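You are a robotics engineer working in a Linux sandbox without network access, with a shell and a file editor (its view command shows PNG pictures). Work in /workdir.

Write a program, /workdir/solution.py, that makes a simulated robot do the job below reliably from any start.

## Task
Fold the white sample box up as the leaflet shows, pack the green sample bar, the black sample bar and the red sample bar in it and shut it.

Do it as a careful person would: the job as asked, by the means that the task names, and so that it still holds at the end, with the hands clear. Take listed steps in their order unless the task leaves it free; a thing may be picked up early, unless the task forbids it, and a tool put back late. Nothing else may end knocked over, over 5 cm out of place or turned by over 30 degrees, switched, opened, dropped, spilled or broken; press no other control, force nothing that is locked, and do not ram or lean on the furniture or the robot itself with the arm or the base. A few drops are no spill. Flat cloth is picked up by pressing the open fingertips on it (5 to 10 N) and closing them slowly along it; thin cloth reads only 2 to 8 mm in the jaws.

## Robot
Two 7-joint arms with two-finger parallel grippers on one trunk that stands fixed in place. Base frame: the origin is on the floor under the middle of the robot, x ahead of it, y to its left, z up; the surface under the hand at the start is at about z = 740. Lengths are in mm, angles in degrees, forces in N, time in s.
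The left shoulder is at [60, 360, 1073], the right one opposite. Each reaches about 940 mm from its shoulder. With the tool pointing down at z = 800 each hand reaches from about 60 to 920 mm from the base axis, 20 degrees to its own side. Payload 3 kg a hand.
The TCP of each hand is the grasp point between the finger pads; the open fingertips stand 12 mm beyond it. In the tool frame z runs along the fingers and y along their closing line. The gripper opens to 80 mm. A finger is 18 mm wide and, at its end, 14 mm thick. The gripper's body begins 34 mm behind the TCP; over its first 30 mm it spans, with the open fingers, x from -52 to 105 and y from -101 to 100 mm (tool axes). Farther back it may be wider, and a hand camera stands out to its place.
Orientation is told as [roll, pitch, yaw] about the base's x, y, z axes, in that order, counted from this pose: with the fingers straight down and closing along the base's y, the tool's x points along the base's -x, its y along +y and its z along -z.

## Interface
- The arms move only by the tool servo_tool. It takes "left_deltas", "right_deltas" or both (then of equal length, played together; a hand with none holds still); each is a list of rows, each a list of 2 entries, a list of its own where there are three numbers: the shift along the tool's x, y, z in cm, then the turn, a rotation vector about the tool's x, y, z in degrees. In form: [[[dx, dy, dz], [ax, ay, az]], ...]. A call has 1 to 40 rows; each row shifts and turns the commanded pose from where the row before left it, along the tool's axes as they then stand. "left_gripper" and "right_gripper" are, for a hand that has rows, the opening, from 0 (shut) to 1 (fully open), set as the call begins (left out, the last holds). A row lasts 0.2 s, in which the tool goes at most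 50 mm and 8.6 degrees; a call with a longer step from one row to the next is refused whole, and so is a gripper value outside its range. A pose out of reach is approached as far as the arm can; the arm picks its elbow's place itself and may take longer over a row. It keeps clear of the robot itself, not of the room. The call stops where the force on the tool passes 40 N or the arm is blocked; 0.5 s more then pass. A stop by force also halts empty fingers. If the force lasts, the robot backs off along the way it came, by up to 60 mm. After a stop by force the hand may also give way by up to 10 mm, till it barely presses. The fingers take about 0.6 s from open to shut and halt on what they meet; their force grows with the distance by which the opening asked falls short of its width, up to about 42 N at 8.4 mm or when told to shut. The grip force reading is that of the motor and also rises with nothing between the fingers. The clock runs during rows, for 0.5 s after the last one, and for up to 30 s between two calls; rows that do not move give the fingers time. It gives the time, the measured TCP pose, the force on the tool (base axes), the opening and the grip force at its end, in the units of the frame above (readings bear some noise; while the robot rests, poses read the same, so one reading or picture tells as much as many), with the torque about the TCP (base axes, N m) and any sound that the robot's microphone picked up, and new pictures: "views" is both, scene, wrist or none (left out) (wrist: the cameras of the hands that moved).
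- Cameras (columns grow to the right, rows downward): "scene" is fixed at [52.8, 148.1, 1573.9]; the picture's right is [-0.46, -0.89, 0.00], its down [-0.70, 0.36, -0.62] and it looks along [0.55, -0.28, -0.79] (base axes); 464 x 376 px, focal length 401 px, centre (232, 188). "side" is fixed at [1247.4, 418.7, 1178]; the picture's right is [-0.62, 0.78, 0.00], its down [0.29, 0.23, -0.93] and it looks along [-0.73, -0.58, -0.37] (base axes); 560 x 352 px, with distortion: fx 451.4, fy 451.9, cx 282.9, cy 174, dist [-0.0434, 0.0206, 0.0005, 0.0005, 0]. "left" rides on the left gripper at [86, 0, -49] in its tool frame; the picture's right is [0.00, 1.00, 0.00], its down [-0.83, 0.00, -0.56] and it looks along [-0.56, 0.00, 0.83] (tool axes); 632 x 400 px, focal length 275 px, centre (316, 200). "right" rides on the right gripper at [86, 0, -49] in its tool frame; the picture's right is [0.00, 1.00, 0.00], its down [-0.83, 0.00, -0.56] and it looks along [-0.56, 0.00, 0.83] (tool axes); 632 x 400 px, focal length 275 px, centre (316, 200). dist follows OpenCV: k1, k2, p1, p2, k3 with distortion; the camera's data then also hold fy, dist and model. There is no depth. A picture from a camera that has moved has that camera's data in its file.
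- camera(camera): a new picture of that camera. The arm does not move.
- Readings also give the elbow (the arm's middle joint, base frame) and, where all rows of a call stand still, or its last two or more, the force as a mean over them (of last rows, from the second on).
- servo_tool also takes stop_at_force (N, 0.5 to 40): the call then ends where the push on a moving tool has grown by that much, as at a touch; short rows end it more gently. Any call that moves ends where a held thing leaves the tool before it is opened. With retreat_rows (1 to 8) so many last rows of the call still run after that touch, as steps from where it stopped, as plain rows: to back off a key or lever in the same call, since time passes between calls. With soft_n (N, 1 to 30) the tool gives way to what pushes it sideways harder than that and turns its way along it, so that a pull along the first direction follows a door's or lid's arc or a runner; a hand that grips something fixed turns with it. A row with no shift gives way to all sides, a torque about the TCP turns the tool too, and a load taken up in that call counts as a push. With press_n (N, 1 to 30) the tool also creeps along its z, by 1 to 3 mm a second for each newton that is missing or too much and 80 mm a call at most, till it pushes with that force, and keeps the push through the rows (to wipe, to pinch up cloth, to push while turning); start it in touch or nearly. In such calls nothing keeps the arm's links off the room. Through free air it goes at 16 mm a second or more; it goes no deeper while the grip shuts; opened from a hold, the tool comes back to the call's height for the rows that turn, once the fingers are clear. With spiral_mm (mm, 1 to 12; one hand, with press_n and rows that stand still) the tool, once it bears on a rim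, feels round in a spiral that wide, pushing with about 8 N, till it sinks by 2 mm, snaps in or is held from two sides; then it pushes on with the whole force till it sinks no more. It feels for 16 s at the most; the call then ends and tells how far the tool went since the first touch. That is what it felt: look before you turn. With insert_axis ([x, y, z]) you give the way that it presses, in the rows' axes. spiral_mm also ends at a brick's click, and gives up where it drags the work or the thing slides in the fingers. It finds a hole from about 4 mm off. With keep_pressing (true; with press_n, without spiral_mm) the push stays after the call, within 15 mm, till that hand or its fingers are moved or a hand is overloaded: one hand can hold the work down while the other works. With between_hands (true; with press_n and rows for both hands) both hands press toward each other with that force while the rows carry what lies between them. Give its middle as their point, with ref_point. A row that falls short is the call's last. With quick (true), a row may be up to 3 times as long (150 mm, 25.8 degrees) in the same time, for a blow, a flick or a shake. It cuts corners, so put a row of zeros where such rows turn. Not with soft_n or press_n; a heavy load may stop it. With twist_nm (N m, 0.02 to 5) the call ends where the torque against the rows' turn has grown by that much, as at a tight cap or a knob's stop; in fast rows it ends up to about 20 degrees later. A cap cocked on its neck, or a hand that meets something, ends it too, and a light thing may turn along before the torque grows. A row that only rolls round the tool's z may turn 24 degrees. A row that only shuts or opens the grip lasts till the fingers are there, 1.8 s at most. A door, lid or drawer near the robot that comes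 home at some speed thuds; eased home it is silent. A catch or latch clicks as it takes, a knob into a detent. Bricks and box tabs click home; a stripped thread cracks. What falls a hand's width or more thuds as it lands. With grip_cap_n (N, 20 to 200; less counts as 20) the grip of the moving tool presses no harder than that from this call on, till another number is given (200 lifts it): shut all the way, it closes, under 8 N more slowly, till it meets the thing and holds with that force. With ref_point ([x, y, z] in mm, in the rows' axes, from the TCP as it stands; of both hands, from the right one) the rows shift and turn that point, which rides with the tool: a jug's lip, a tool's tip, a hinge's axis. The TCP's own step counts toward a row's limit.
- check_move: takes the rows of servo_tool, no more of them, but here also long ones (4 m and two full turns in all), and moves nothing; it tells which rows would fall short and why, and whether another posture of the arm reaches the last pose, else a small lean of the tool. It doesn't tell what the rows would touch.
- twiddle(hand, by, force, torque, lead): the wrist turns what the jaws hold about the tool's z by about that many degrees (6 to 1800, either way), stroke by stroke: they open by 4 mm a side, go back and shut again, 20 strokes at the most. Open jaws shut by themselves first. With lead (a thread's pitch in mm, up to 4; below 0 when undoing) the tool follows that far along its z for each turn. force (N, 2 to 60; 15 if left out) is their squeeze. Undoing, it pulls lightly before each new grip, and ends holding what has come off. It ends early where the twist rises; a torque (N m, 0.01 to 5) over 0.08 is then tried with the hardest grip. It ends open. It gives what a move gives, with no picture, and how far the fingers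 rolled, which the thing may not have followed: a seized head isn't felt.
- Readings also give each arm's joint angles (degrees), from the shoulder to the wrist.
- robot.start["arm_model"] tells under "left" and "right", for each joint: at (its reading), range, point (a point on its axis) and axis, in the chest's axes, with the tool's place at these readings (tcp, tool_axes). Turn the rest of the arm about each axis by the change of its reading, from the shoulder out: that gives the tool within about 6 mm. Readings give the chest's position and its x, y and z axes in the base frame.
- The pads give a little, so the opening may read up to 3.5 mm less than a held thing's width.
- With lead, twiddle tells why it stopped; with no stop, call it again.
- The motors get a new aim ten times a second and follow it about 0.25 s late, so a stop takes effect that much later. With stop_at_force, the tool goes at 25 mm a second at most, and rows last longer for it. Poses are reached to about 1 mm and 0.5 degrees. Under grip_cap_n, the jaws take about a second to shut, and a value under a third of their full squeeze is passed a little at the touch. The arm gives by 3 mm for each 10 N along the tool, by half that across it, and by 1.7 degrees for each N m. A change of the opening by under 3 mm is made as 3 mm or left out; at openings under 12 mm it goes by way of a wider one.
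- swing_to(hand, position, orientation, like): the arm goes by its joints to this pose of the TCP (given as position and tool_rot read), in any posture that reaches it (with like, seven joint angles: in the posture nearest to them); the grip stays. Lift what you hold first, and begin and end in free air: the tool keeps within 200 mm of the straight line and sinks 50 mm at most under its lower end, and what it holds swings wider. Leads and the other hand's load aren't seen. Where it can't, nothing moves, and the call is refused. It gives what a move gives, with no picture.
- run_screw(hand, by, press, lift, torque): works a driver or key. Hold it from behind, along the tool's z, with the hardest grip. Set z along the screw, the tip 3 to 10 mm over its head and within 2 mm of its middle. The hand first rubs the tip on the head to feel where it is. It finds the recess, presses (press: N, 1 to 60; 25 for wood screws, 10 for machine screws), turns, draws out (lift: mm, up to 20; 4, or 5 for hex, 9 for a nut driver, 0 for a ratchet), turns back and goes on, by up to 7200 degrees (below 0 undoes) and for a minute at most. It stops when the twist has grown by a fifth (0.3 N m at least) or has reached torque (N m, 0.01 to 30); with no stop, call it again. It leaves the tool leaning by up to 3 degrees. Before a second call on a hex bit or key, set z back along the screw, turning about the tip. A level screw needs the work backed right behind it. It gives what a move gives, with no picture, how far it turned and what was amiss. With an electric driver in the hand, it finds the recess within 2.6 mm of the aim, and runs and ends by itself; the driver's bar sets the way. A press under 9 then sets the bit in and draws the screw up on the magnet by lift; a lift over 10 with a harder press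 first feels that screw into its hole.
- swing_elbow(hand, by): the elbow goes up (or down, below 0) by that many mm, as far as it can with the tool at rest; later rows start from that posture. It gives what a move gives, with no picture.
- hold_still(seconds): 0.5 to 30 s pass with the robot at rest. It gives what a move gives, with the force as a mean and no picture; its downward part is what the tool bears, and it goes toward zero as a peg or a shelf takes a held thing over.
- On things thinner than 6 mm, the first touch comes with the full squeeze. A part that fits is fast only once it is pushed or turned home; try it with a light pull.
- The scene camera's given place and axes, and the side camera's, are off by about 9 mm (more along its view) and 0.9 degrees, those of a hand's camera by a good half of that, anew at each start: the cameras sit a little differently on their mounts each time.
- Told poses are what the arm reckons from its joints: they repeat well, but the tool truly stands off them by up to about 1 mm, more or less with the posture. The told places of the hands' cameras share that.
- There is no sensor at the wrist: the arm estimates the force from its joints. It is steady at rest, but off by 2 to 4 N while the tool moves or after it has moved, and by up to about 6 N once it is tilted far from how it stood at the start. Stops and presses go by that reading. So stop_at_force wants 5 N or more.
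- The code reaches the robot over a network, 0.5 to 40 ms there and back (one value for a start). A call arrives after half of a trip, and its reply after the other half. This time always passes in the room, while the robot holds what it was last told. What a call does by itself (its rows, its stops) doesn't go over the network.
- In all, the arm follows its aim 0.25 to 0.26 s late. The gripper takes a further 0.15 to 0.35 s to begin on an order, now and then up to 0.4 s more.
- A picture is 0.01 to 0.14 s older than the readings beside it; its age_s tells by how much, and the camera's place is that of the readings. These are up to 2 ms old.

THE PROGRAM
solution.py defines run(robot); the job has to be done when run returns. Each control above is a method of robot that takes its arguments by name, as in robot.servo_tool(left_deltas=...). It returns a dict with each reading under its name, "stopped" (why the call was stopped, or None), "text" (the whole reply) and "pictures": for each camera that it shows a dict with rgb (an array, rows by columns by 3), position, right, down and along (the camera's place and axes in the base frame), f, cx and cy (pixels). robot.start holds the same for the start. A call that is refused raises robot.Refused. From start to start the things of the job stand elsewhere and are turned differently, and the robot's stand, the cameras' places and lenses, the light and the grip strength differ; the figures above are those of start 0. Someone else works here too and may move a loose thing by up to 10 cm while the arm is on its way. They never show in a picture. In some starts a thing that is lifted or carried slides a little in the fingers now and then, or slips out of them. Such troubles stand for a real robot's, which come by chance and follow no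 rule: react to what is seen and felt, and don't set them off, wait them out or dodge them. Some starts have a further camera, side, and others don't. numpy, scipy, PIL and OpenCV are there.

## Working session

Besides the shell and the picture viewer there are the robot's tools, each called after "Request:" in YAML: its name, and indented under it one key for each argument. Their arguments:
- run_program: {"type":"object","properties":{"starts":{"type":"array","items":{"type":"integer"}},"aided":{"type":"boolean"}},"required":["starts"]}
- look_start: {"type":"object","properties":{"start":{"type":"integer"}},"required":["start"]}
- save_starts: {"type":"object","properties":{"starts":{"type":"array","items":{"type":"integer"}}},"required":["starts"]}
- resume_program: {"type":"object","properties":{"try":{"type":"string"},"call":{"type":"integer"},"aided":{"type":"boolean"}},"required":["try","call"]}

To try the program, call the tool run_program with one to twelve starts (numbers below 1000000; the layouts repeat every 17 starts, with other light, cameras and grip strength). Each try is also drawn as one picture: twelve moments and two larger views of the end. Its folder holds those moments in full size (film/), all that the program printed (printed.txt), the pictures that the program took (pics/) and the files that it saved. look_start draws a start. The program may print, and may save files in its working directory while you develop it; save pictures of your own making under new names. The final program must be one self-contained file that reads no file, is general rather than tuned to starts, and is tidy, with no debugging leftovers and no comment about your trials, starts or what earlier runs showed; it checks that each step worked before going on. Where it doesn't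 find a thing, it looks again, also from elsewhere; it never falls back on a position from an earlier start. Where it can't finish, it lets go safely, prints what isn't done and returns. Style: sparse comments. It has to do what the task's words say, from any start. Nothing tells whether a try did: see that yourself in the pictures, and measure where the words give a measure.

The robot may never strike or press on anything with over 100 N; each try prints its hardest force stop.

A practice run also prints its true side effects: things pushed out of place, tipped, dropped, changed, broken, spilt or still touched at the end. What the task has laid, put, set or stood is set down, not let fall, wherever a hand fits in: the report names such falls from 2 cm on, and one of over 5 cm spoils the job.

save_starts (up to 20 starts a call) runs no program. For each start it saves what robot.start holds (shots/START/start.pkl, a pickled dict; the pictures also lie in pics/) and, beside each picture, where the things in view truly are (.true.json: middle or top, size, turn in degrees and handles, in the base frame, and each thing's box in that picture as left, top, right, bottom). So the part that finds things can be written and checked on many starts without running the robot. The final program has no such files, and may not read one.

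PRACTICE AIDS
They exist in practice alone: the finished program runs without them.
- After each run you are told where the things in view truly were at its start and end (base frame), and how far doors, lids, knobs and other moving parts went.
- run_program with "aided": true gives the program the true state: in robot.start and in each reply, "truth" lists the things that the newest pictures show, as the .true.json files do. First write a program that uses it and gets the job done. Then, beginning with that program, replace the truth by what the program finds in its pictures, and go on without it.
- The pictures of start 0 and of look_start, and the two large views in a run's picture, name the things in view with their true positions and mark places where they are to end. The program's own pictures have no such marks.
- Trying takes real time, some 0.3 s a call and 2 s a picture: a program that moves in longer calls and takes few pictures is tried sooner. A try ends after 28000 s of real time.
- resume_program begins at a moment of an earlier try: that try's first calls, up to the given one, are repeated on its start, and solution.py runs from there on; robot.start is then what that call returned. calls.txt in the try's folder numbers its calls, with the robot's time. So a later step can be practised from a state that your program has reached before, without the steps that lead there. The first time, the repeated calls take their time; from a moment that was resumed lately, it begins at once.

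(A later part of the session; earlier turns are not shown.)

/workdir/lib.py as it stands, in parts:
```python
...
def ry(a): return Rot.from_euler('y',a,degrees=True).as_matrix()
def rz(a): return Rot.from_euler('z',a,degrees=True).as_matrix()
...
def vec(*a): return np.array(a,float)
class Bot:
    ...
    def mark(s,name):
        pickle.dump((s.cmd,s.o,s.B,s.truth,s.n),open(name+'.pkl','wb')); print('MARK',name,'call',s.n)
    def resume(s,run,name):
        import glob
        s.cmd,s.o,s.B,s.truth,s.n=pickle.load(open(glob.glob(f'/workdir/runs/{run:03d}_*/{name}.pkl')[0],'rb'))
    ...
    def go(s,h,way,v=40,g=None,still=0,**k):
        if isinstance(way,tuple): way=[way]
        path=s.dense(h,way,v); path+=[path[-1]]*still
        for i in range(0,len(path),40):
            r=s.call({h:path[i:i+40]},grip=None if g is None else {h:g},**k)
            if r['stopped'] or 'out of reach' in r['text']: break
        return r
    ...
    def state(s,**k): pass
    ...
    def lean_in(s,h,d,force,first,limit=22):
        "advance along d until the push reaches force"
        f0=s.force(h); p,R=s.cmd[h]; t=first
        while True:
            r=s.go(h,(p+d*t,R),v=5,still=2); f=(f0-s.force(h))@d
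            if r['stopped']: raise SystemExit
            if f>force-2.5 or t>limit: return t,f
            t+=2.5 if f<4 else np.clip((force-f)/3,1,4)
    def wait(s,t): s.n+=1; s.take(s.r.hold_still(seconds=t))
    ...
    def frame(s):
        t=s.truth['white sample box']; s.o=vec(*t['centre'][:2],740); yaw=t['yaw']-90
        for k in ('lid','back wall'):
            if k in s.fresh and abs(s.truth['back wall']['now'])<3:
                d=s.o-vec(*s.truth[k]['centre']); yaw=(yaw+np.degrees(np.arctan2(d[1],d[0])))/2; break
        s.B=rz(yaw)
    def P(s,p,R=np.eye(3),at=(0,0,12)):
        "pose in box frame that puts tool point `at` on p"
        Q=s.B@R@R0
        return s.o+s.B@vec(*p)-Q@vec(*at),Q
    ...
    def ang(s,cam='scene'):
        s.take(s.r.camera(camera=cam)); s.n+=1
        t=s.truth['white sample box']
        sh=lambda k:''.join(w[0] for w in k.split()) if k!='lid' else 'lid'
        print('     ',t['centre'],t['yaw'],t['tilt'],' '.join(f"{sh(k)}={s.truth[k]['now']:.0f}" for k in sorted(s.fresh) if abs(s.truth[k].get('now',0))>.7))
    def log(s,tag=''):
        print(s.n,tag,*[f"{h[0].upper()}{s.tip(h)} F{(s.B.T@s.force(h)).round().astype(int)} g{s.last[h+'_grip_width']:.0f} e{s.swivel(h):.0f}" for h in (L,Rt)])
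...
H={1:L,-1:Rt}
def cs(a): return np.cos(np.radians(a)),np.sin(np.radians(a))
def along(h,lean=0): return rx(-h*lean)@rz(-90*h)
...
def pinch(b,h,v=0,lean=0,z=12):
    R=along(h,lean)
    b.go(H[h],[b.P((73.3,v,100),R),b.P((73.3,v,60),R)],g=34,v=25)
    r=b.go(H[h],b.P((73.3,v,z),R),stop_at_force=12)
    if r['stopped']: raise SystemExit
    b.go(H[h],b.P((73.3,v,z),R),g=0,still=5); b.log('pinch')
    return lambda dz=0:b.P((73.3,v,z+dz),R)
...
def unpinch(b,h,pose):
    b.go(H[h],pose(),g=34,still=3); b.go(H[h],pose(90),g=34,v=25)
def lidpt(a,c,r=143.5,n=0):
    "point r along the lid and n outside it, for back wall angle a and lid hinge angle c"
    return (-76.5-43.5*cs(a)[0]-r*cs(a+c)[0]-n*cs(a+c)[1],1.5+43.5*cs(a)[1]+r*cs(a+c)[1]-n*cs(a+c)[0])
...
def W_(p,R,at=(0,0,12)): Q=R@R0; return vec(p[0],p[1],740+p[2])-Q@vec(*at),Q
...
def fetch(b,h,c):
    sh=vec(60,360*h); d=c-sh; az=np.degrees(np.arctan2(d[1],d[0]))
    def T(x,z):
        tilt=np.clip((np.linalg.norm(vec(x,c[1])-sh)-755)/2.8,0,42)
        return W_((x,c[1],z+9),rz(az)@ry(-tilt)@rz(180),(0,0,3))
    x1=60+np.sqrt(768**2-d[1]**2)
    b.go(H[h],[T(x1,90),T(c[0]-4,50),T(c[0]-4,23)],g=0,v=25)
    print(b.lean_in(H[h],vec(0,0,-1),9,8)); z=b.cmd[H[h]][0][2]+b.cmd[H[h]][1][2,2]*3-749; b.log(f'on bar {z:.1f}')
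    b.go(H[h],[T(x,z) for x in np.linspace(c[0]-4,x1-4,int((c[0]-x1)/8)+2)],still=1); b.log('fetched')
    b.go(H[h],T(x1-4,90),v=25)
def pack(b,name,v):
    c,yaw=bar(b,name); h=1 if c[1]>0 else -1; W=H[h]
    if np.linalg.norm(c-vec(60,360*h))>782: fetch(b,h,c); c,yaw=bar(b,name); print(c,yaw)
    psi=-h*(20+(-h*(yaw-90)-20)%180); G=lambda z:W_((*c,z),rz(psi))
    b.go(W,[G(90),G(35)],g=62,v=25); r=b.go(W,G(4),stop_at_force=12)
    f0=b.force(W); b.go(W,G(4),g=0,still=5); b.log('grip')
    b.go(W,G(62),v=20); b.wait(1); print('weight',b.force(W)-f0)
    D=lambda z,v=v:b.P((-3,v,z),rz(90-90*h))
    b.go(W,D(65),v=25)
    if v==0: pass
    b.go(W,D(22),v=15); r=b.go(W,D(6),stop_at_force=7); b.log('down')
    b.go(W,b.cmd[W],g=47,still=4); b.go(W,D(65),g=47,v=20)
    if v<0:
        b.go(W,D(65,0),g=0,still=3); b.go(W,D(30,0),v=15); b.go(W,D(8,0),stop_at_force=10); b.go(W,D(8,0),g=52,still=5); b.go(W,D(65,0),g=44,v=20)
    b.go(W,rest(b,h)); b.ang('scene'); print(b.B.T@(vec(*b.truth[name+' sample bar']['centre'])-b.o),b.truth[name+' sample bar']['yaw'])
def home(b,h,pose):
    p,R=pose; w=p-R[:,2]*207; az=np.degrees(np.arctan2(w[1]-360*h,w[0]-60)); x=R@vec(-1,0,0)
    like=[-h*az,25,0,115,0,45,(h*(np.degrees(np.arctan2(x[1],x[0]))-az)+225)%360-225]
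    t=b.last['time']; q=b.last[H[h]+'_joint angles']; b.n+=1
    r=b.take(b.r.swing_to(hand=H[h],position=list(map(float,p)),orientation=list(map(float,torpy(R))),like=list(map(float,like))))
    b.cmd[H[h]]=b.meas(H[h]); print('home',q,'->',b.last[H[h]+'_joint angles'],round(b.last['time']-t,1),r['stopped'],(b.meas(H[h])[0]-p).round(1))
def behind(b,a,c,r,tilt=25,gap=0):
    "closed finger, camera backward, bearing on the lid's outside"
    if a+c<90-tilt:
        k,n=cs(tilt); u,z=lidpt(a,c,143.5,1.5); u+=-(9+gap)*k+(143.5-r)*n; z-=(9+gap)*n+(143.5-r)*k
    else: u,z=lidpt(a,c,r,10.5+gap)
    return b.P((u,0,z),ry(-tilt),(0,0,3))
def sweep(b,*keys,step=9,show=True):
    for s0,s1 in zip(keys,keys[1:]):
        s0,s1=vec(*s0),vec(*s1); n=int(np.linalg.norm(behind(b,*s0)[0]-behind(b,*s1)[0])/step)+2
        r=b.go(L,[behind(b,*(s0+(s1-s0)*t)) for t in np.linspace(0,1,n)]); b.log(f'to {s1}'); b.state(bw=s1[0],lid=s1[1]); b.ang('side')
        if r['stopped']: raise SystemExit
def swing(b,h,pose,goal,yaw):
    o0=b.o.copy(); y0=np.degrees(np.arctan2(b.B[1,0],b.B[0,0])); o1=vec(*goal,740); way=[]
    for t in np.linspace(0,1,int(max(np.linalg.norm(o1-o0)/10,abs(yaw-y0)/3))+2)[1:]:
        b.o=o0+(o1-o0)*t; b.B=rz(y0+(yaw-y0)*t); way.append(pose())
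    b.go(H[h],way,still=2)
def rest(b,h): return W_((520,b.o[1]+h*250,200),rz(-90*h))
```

View /workdir/runs/027_start0/film.png

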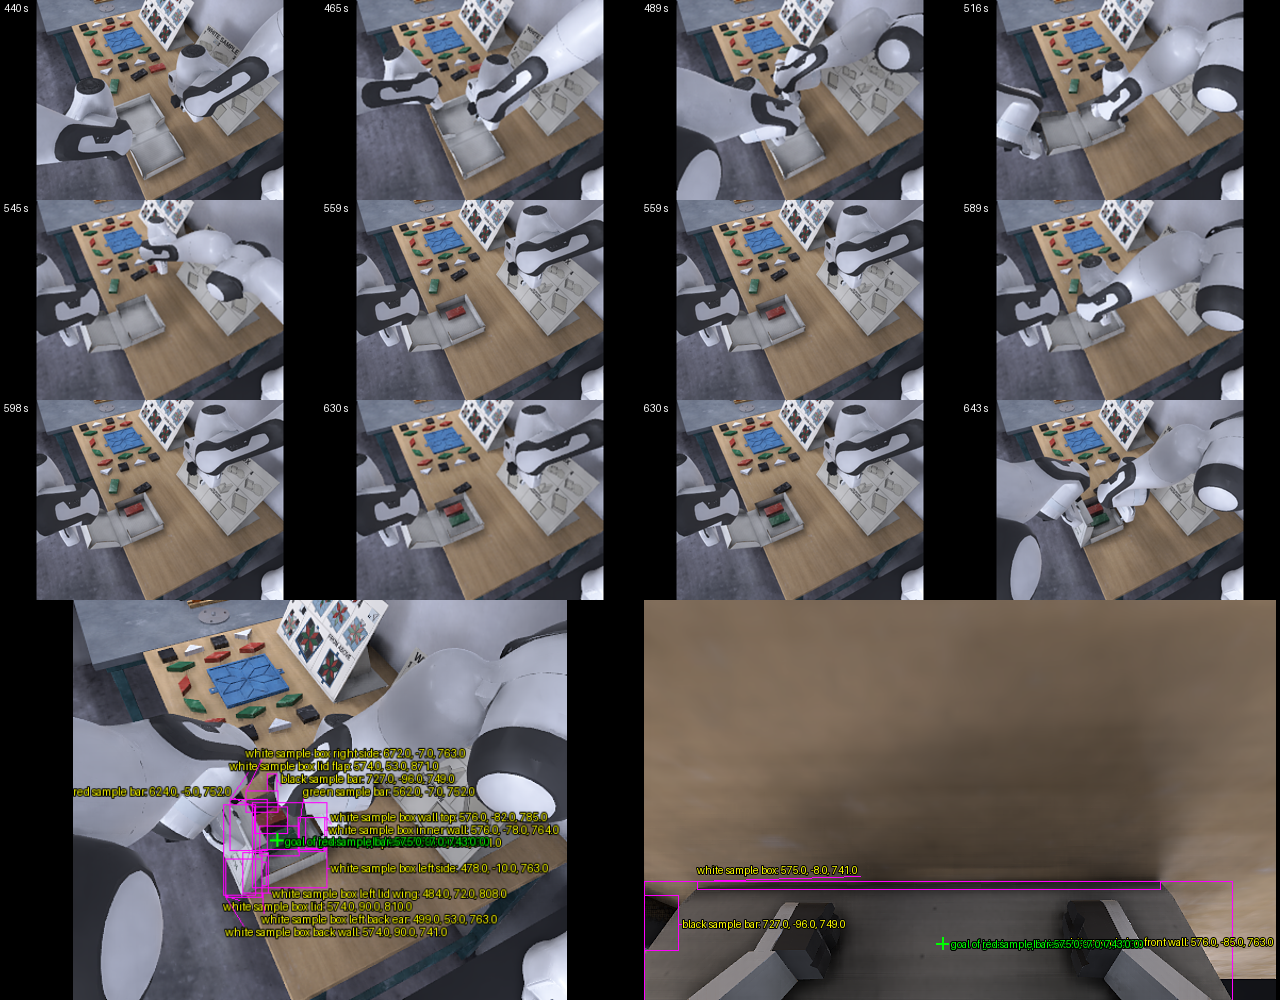

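```bash
cd /workdir
python3 - <<'EOF'
s=open('lib.py').read()
s=s.replace("""    else: u,z=lidpt(a,c,r,10.5+gap)
    return b.P((u,0,z),ry(-tilt),(0,0,3))""","""    else: u,z=lidpt(a,c,r,10.5+gap)
    return b.P((u,0,z),ry(-tilt),(0,0,3))
def level(b,u,z): return b.P((u,0,z),ry(-90),(0,0,3))""")
s=s.replace("h=1 if c[1]>0 else -1; W=H[h]\n    if np.linalg.norm(c-vec(60,360*h))>782: fetch(b,h,c);","h=-1; W=H[h]\n    if np.linalg.norm(c-vec(60,360*h))>782: k=1 if c[1]>0 else -1; fetch(b,k,c); k>0 and b.go(L,rest(b,1));")
s=s.replace("x1=60+np.sqrt(768**2-d[1]**2)","x1=60+np.sqrt(768**2-(c[1]+360)**2)").replace("[T(x1,90),T(c[0]-4,50)","[T(x1,170),T(c[0]-4,50)").replace("b.go(H[h],T(x1-4,90),v=25)","b.go(H[h],T(x1-4,170 if h>0 else 90),v=25)")
s=s.replace("def rest(b,h): return W_((520,b.o[1]+h*250,200),rz(-90*h))","def rest(b,h): return W_((620,b.o[1]+(290 if h>0 else -220),200),rz(-90*h))")
open('lib.py','w').write(s)
EOF
cat > e.py <<'EOF'
def run(robot):
    b=Bot(robot); b.resume(24,'k2'); b.state(rs=88,ls=88,rfe=90,lfe=90,rbe=90,lbe=90,fw=90,wt=80,iw=100,lf=97,llw=97,rlw=94)
    b.go(L,rest(b,1)); home(b,1,rest(b,1))
    R=along(-1,20); unpinch(b,-1,lambda dz=0:b.P((73.3,-55,18+dz),R))
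    pose=pinch(b,-1,0,0,14); swing(b,-1,pose,(520,-5),-90); b.ang('side'); b.log(); b.mark('r')
    b.go(L,[level(b,-320,100),level(b,-300,-28),level(b,-238,-28)],g=0,v=25); b.log('under'); print(b.last['left_joint angles'])
    sweep(b,(0,0,118,90,17),(0,0,118,90,0),(14,14,118,90,0),(30,32,119,90,0),(50,48,120,90,0))
    b.wait(4)
    sweep(b,(50,48,120,90,0),(18,22,120,90,14),step=18)
    b.go(L,[level(b,-215,45),level(b,-160,18),level(b,-136,16)],v=15); b.state(bw=20,lid=25); b.log('corner'); b.ang('side')
    def wall(a,r=40): u,z=lidpt(a,0,r-43.5,1.5); return level(b,u-9,z-3*cs(a)[0])
    for a0,a1 in ((20,45),(45,70),(70,88)):
        b.go(L,[wall(a,np.interp(a,(20,60),(43,38))) for a in np.arange(a0,a1+1,5 if a0<70 else 3)]); b.log(f'wall {a1}'); b.state(bw=a1); b.ang('side')
    print(b.lean_in(L,b.B@vec(1,0,0),12,3)); b.log('wall'); b.ang('side'); b.wait(6); b.ang('side')
    b.go(L,[level(b,-125,35),level(b,-200,60),level(b,-300,150),rest(b,1)],v=20); b.state(bw=53); home(b,1,rest(b,1))
    unpinch(b,-1,pose); b.go(Rt,rest(b,-1)); b.ang('side'); b.frame(); b.mark('m')
EOF
cat lib.py e.py > solution.py; python3 dry.py 8 | cut -c1-200
```

```text
270 [('r', [73.0, -55.0, 18.0])] [(6, 'body-wt')]
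-- r
277 [('l', [-229.0, 0.0, -28.0])] [(-141, 'cam-table')]
[17.0, 10.0, 3.1, 108.1, -0.6, 62.0, 20.4]
278 [('l', [-229.0, 0.0, -9.0])] [(-139, 'cam-table')]
280 [('l', [-219.0, 0.0, 58.0])] [(6, 'body-lf'), (-122, 'cam-table')]
282 [('l', [-170.0, 0.0, 123.0])] [(-1, 'body-lf'), (-55, 'cam-table')]
284 [('l', [-89.0, 0.0, 155.0])] [(-1, 'body-lf')]
287 [('l', [-217.0, 0.0, 73.0])] [(-40, 'cam-table')]
289 [('l', [-127.0, 0.0, 16.0])] [(1, 'block-lid'), (-97, 'cam-table')]
291 [('l', [-106.0, 0.0, 27.0])] [(-1, 'block-lid'), (-101, 'cam-table')]
293 [('l', [-91.0, 0.0, 36.0])] [(-86, 'cam-table')]
295 [('l', [-79.0, 0.0, 39.0])] [(-77, 'cam-table')]
297 [('l', [-74.0, 0.0, 39.0])] [(-74, 'cam-table')]
(12, 0)
301 [('l', [-290.0, 100.0, 200.0])] [(-78, 'cam-table')]
-- msolution.py:57: UserWarning: Gimbal lock detected. Setting third angle to zero since it is not possible to uniquely determine all angles.
  r=s.call({h:path[i:i+40]},grip=None if g is None else {h:g},**k)
```

```bash
cd /workdir; sed -i 's/return b.P((u,0,z),ry(-90),(0,0,3))/return b.P((u,0,z),ry(-93),(0,0,3))/' lib.py; sed -i 's/,118,90,/,118,93,/g; s/,119,90,/,119,93,/g; s/,120,90,/,120,93,/g' e.py; grep -c 93 e.py; cat lib.py e.py > solution.py; python3 dry.py 8 | cut -c1-200 | grep -v cam-table
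```

```text
2
270 [('r', [73.0, -55.0, 18.0])] [(6, 'body-wt')]
-- r
[17.0, 10.0, 3.1, 108.1, -0.6, 62.0, 20.4]
(12, 0)
-- m
```

Request:
resume_program:
  try: "024_start0"
  call: 268
  aided: true

```text
start 0: the program ran to its end; ended at 568 s after 45 calls; force stops 0; side effects: none; picture: runs/028_start0/film.png
truly, at the start (base frame, mm): white sample box middle [585.0, -111.0, 741.0], turned 81.0 degrees; green sample bar middle [807.0, 24.0, 749.0], turned -118.0 degrees; white sample box inside top [584.0, -111.0, 743.0], turned 81.0 degrees; black sample bar middle [825.0, -121.0, 749.0], turned -166.0 degrees; red sample bar middle [829.0, -229.0, 749.0], turned -4.0 degrees; sample box leaflet middle [538.0, -405.0, 873.0], turned -177.0 degrees; white sample box left back ear middle [470.0, -212.0, 741.0], turned to 0.0 degrees (shut 90.0, open 0.0); white sample box left side middle [567.0, -228.0, 741.0], turned to 0.0 degrees (shut 90.0, open 0.0); white sample box left lid wing middle [377.0, -187.0, 741.0], turned to 0.0 degrees (shut 90.0, open 0.0); white sample box right side middle [604.0, 6.0, 741.0], turned to 0.0 degrees (shut 90.0, open 0.0); white sample box right back ear middle [507.0, 21.0, 741.0], turned to 0.0 degrees (shut 90.0, open 0.0); white sample box right front ear middle [703.0, -10.0, 741.0], turned to -0.0 degrees (shut 90.0, open 0.0); white sample box left front ear middle [666.0, -243.0, 741.0], turned to -0.0 degrees (shut 90.0, open 0.0); white sample box back wall middle [488.0, -95.0, 741.0], turned to -0.0 degrees (shut 90.0, open 0.0); white sample box lid middle [396.0, -81.0, 741.0], turned to 0.0 degrees (shut 90.0, open 0.0); white sample box right lid wing middle [411.0, 26.0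, 741.0], turned to 0.0 degrees (shut 90.0, open 0.0)
truly, at the end (base frame, mm): white sample box middle [520.0, -6.0, 741.0], turned 0.0 degrees; green sample bar middle [807.0, 24.0, 749.0], turned -118.0 degrees; white sample box inside top [519.0, -5.0, 743.0], turned 0.0 degrees; black sample bar middle [825.0, -121.0, 749.0], turned -166.0 degrees; red sample bar middle [829.0, -229.0, 749.0], turned -4.0 degrees; white sample box lid flap middle [519.0, 191.0, 881.0], turned to 97.5 degrees (shut 90.0, open 0.0); white sample box right lid wing middle [610.0, 144.0, 834.0], turned to 94.4 degrees (shut 90.0, open 0.0); white sample box lid middle [519.0, 153.0, 821.0], turned to 0.1 degrees (shut 90.0, open 0.0); sample box leaflet middle [538.0, -405.0, 873.0], turned -177.0 degrees; white sample box wall top middle [520.0, -80.0, 785.0], turned to 81.9 degrees (shut 90.0, open 0.0); white sample box front wall middle [520.0, -83.0, 763.0], turned to 89.4 degrees (shut 90.0, open 0.0); white sample box inner wall middle [520.0, -76.0, 764.0], turned to 97.0 degrees (shut 90.0, open 0.0); white sample box left lid wing middle [429.0, 144.0, 834.0], turned to 96.6 degrees (shut 90.0, open 0.0); white sample box right back ear middle [592.0, 66.0, 763.0], turned to 92.3 degrees (shut 90.0, open 0.0); white sample box right side middle [616.0, -6.0, 763.0], turned to 88.8 degrees (shut 90.0, open 0.0); white sample box back wall middle [519.0, 86.0, 756.0], turned to 43.7 degrees (shut 90.0, open 0.0)
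truly, parts that move: white sample box left back ear turns from 90 (shut) to 0 (open) degrees: 0 at the start, 0 to 97.2 on the way, 91.9 at the end; white sample box left side turns from 90 (shut) to 0 (open) degrees: 0 at the start, 0 to 88.8 on the way, 88.8 at the end; white sample box left lid wing turns from 90 (shut) to 0 (open) degrees: 0 at the start, 0 to 96.7 on the way, 96.6 at the end; white sample box right side turns from 90 (shut) to 0 (open) degrees: 0 at the start, 0 to 88.8 on the way, 88.8 at the end; white sample box right back ear turns from 90 (shut) to 0 (open) degrees: 0 at the start, 0 to 97.2 on the way, 92.3 at the end; white sample box right front ear turns from 90 (shut) to 0 (open) degrees: -0 at the start, -0 to -0 on the way, -0 at the end; white sample box left front ear turns from 90 (shut) to 0 (open) degrees: -0 at the start, -0 to 90 on the way, 89.5 at the end; white sample box back wall turns from 90 (shut) to 0 (open) degrees: -0 at the start, -0.6 to 90.9 on the way, 43.7 at the end
 3  3] g0 e97 R[75.1 -0.4 13.8] F[ 0 -2 -1] g9 e51
[-33.8, 64.3, 21.3, 111.8, 64.0, 77.7, -167.0]
279 to [  0.   0. 118.  93.   0.] L[-231.3   -0.4   -8.5] F[-3  3  3] g0 e97 R[75.2 -0.3 13.9] F[ 1 -1 -1] g9 e51
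      [520.0, -6.0, 742.0] 0.0 0 fw=90 iw=98 lfe=90 llw=97 ls=89 lf=98 rlw=94 rs=89 wt=83
281 to [ 14.  14. 118.  93.   0.] L[-221.    -0.1   57.9] F[-2  2  2] g0 e100 R[74.9 -0.5 14.2] F[ 0 -1  0] g9 e51
      [520.0, -6.0, 744.0] 0.0 2 bw=14 fw=90 iw=98 lfe=90 llw=97 ls=89 lid=10 lf=98 rlw=94 rs=89 wt=83
283 to [ 30.  32. 119.  93.   0.] L[-172.7    0.   123.1] F[-4  3  2] g0 e99 R[74.9 -0.6 14.1] F[ 2 -1  0] g9 e51
      [520.0, -6.0, 745.0] 0.0 2 bw=42 fw=90 iw=97 lfe=90 llw=97 ls=89 lid=12 lf=98 rlw=94 rs=89 wt=83
285 to [ 50.  48. 120.  93.   0.] L[-91.1   0.3 155.1] F[-3  3  3] g0 e106 R[75.2 -0.6 13.9] F[ 2 -2  0] g9 e52
      [520.0, -6.0, 744.0] 0.0 2 bw=75 fw=90 iw=97 lfe=90 llw=97 ls=89 lid=10 lf=98 rlw=94 rs=89 wt=83
288 to [ 18.  22. 120.  93.  14.] L[-219.     0.3   73.3] F[-2  2  3] g0 e96 R[75.1 -0.6 13.8] F[ 2 -1 -1] g9 e53
      [520.0, -6.0, 742.0] 0.0 0 bw=35 fw=90 iw=98 lfe=90 llw=97 ls=89 lf=98 rlw=94 rs=89 wt=83
290 corner L[-129.1   -0.1   16.1] F[-4  3  3] g0 e121 R[75.  -0.6 13.8] F[ 0  0 -1] g9 e53
      [520.0, -6.0, 742.0] 0.0 0 bw=35 fw=90 iw=98 lbe=92 lfe=90 llw=97 ls=89 rbe=92 rlw=94 wt=83
292 wall 45 L[-107.5    0.5   26.1] F[-5  2  2] g0 e126 R[75.3 -0.5 13.8] F[ 1 -1 -1] g9 e52
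      [520.0, -6.0, 742.0] 0.0 0 bw=48 fw=90 iw=98 lbe=92 lfe=90 llw=97 ls=89 rbe=92 rlw=94 wt=83
294 wall 70 L[-92.4  -0.1  35.6] F[-5  4  3] g0 e130 R[75.4 -0.8 13.7] F[ 3 -2 -1] g9 e52
      [519.0, -6.0, 742.0] 0.0 0 bw=69 fw=90 iw=98 lbe=92 lfe=90 ls=89 rbe=92 rlw=94 rs=89 wt=83
296 wall 88 L[-82.5   0.2  38.8] F[-6  3  3] g0 e132 R[76.1 -0.5 13.7] F[ 4 -1 -1] g9 e52
      [520.0, -7.0, 742.0] 0.0 0 bw=82 fw=90 iw=98 lbe=92 lfe=90 ls=89 rbe=92 rlw=94 rs=89 wt=83
(np.float64(15.833333333333334), np.float64(10.200000000000001))
304 wall L[-71.3   2.3  38.3] F[-16   3   2] g0 e133 R[80.4  0.2 13.9] F[13  0  0] g9 e53
      [521.0, -12.0, 742.0] 0.0 0 bw=91 fw=91 iw=98 lbe=94 lfe=90 ls=89 rbe=94 rlw=94 rs=89 wt=82
      [521.0, -12.0, 742.0] 0.0 0 bw=91 fw=91 iw=98 lbe=97 lfe=90 ls=89 rbe=97 rlw=94 rs=89 wt=82
home [-10.4, 12.0, 18.3, 122.6, -5.6, 46.1, -78.2] -> [-5.7, 11.8, 13.7, 122.5, -4.0, 46.0, -79.6] 0.9 None [ 0.5 -0.2  0.1]
      [520.0, -6.0, 741.0] 0.0 0 fw=89 iw=97 lfe=90 llw=97 lf=98 rbe=92 rlw=94 rs=89 wt=82
MARK m call 313
```

```bash
cd /workdir && ls && wc -l lib.py e.py dry.py arm.py tools.py geo.py
```

```text
arm.py
dry.py
e.py
geo.py
last.sh
lib.py
pics
runs
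s1.py
shots
solution.py
start0
t1.py
tools.py
v
  298 lib.py
   16 e.py
   41 dry.py
   32 arm.py
   33 tools.py
   66 geo.py
  486 total
```

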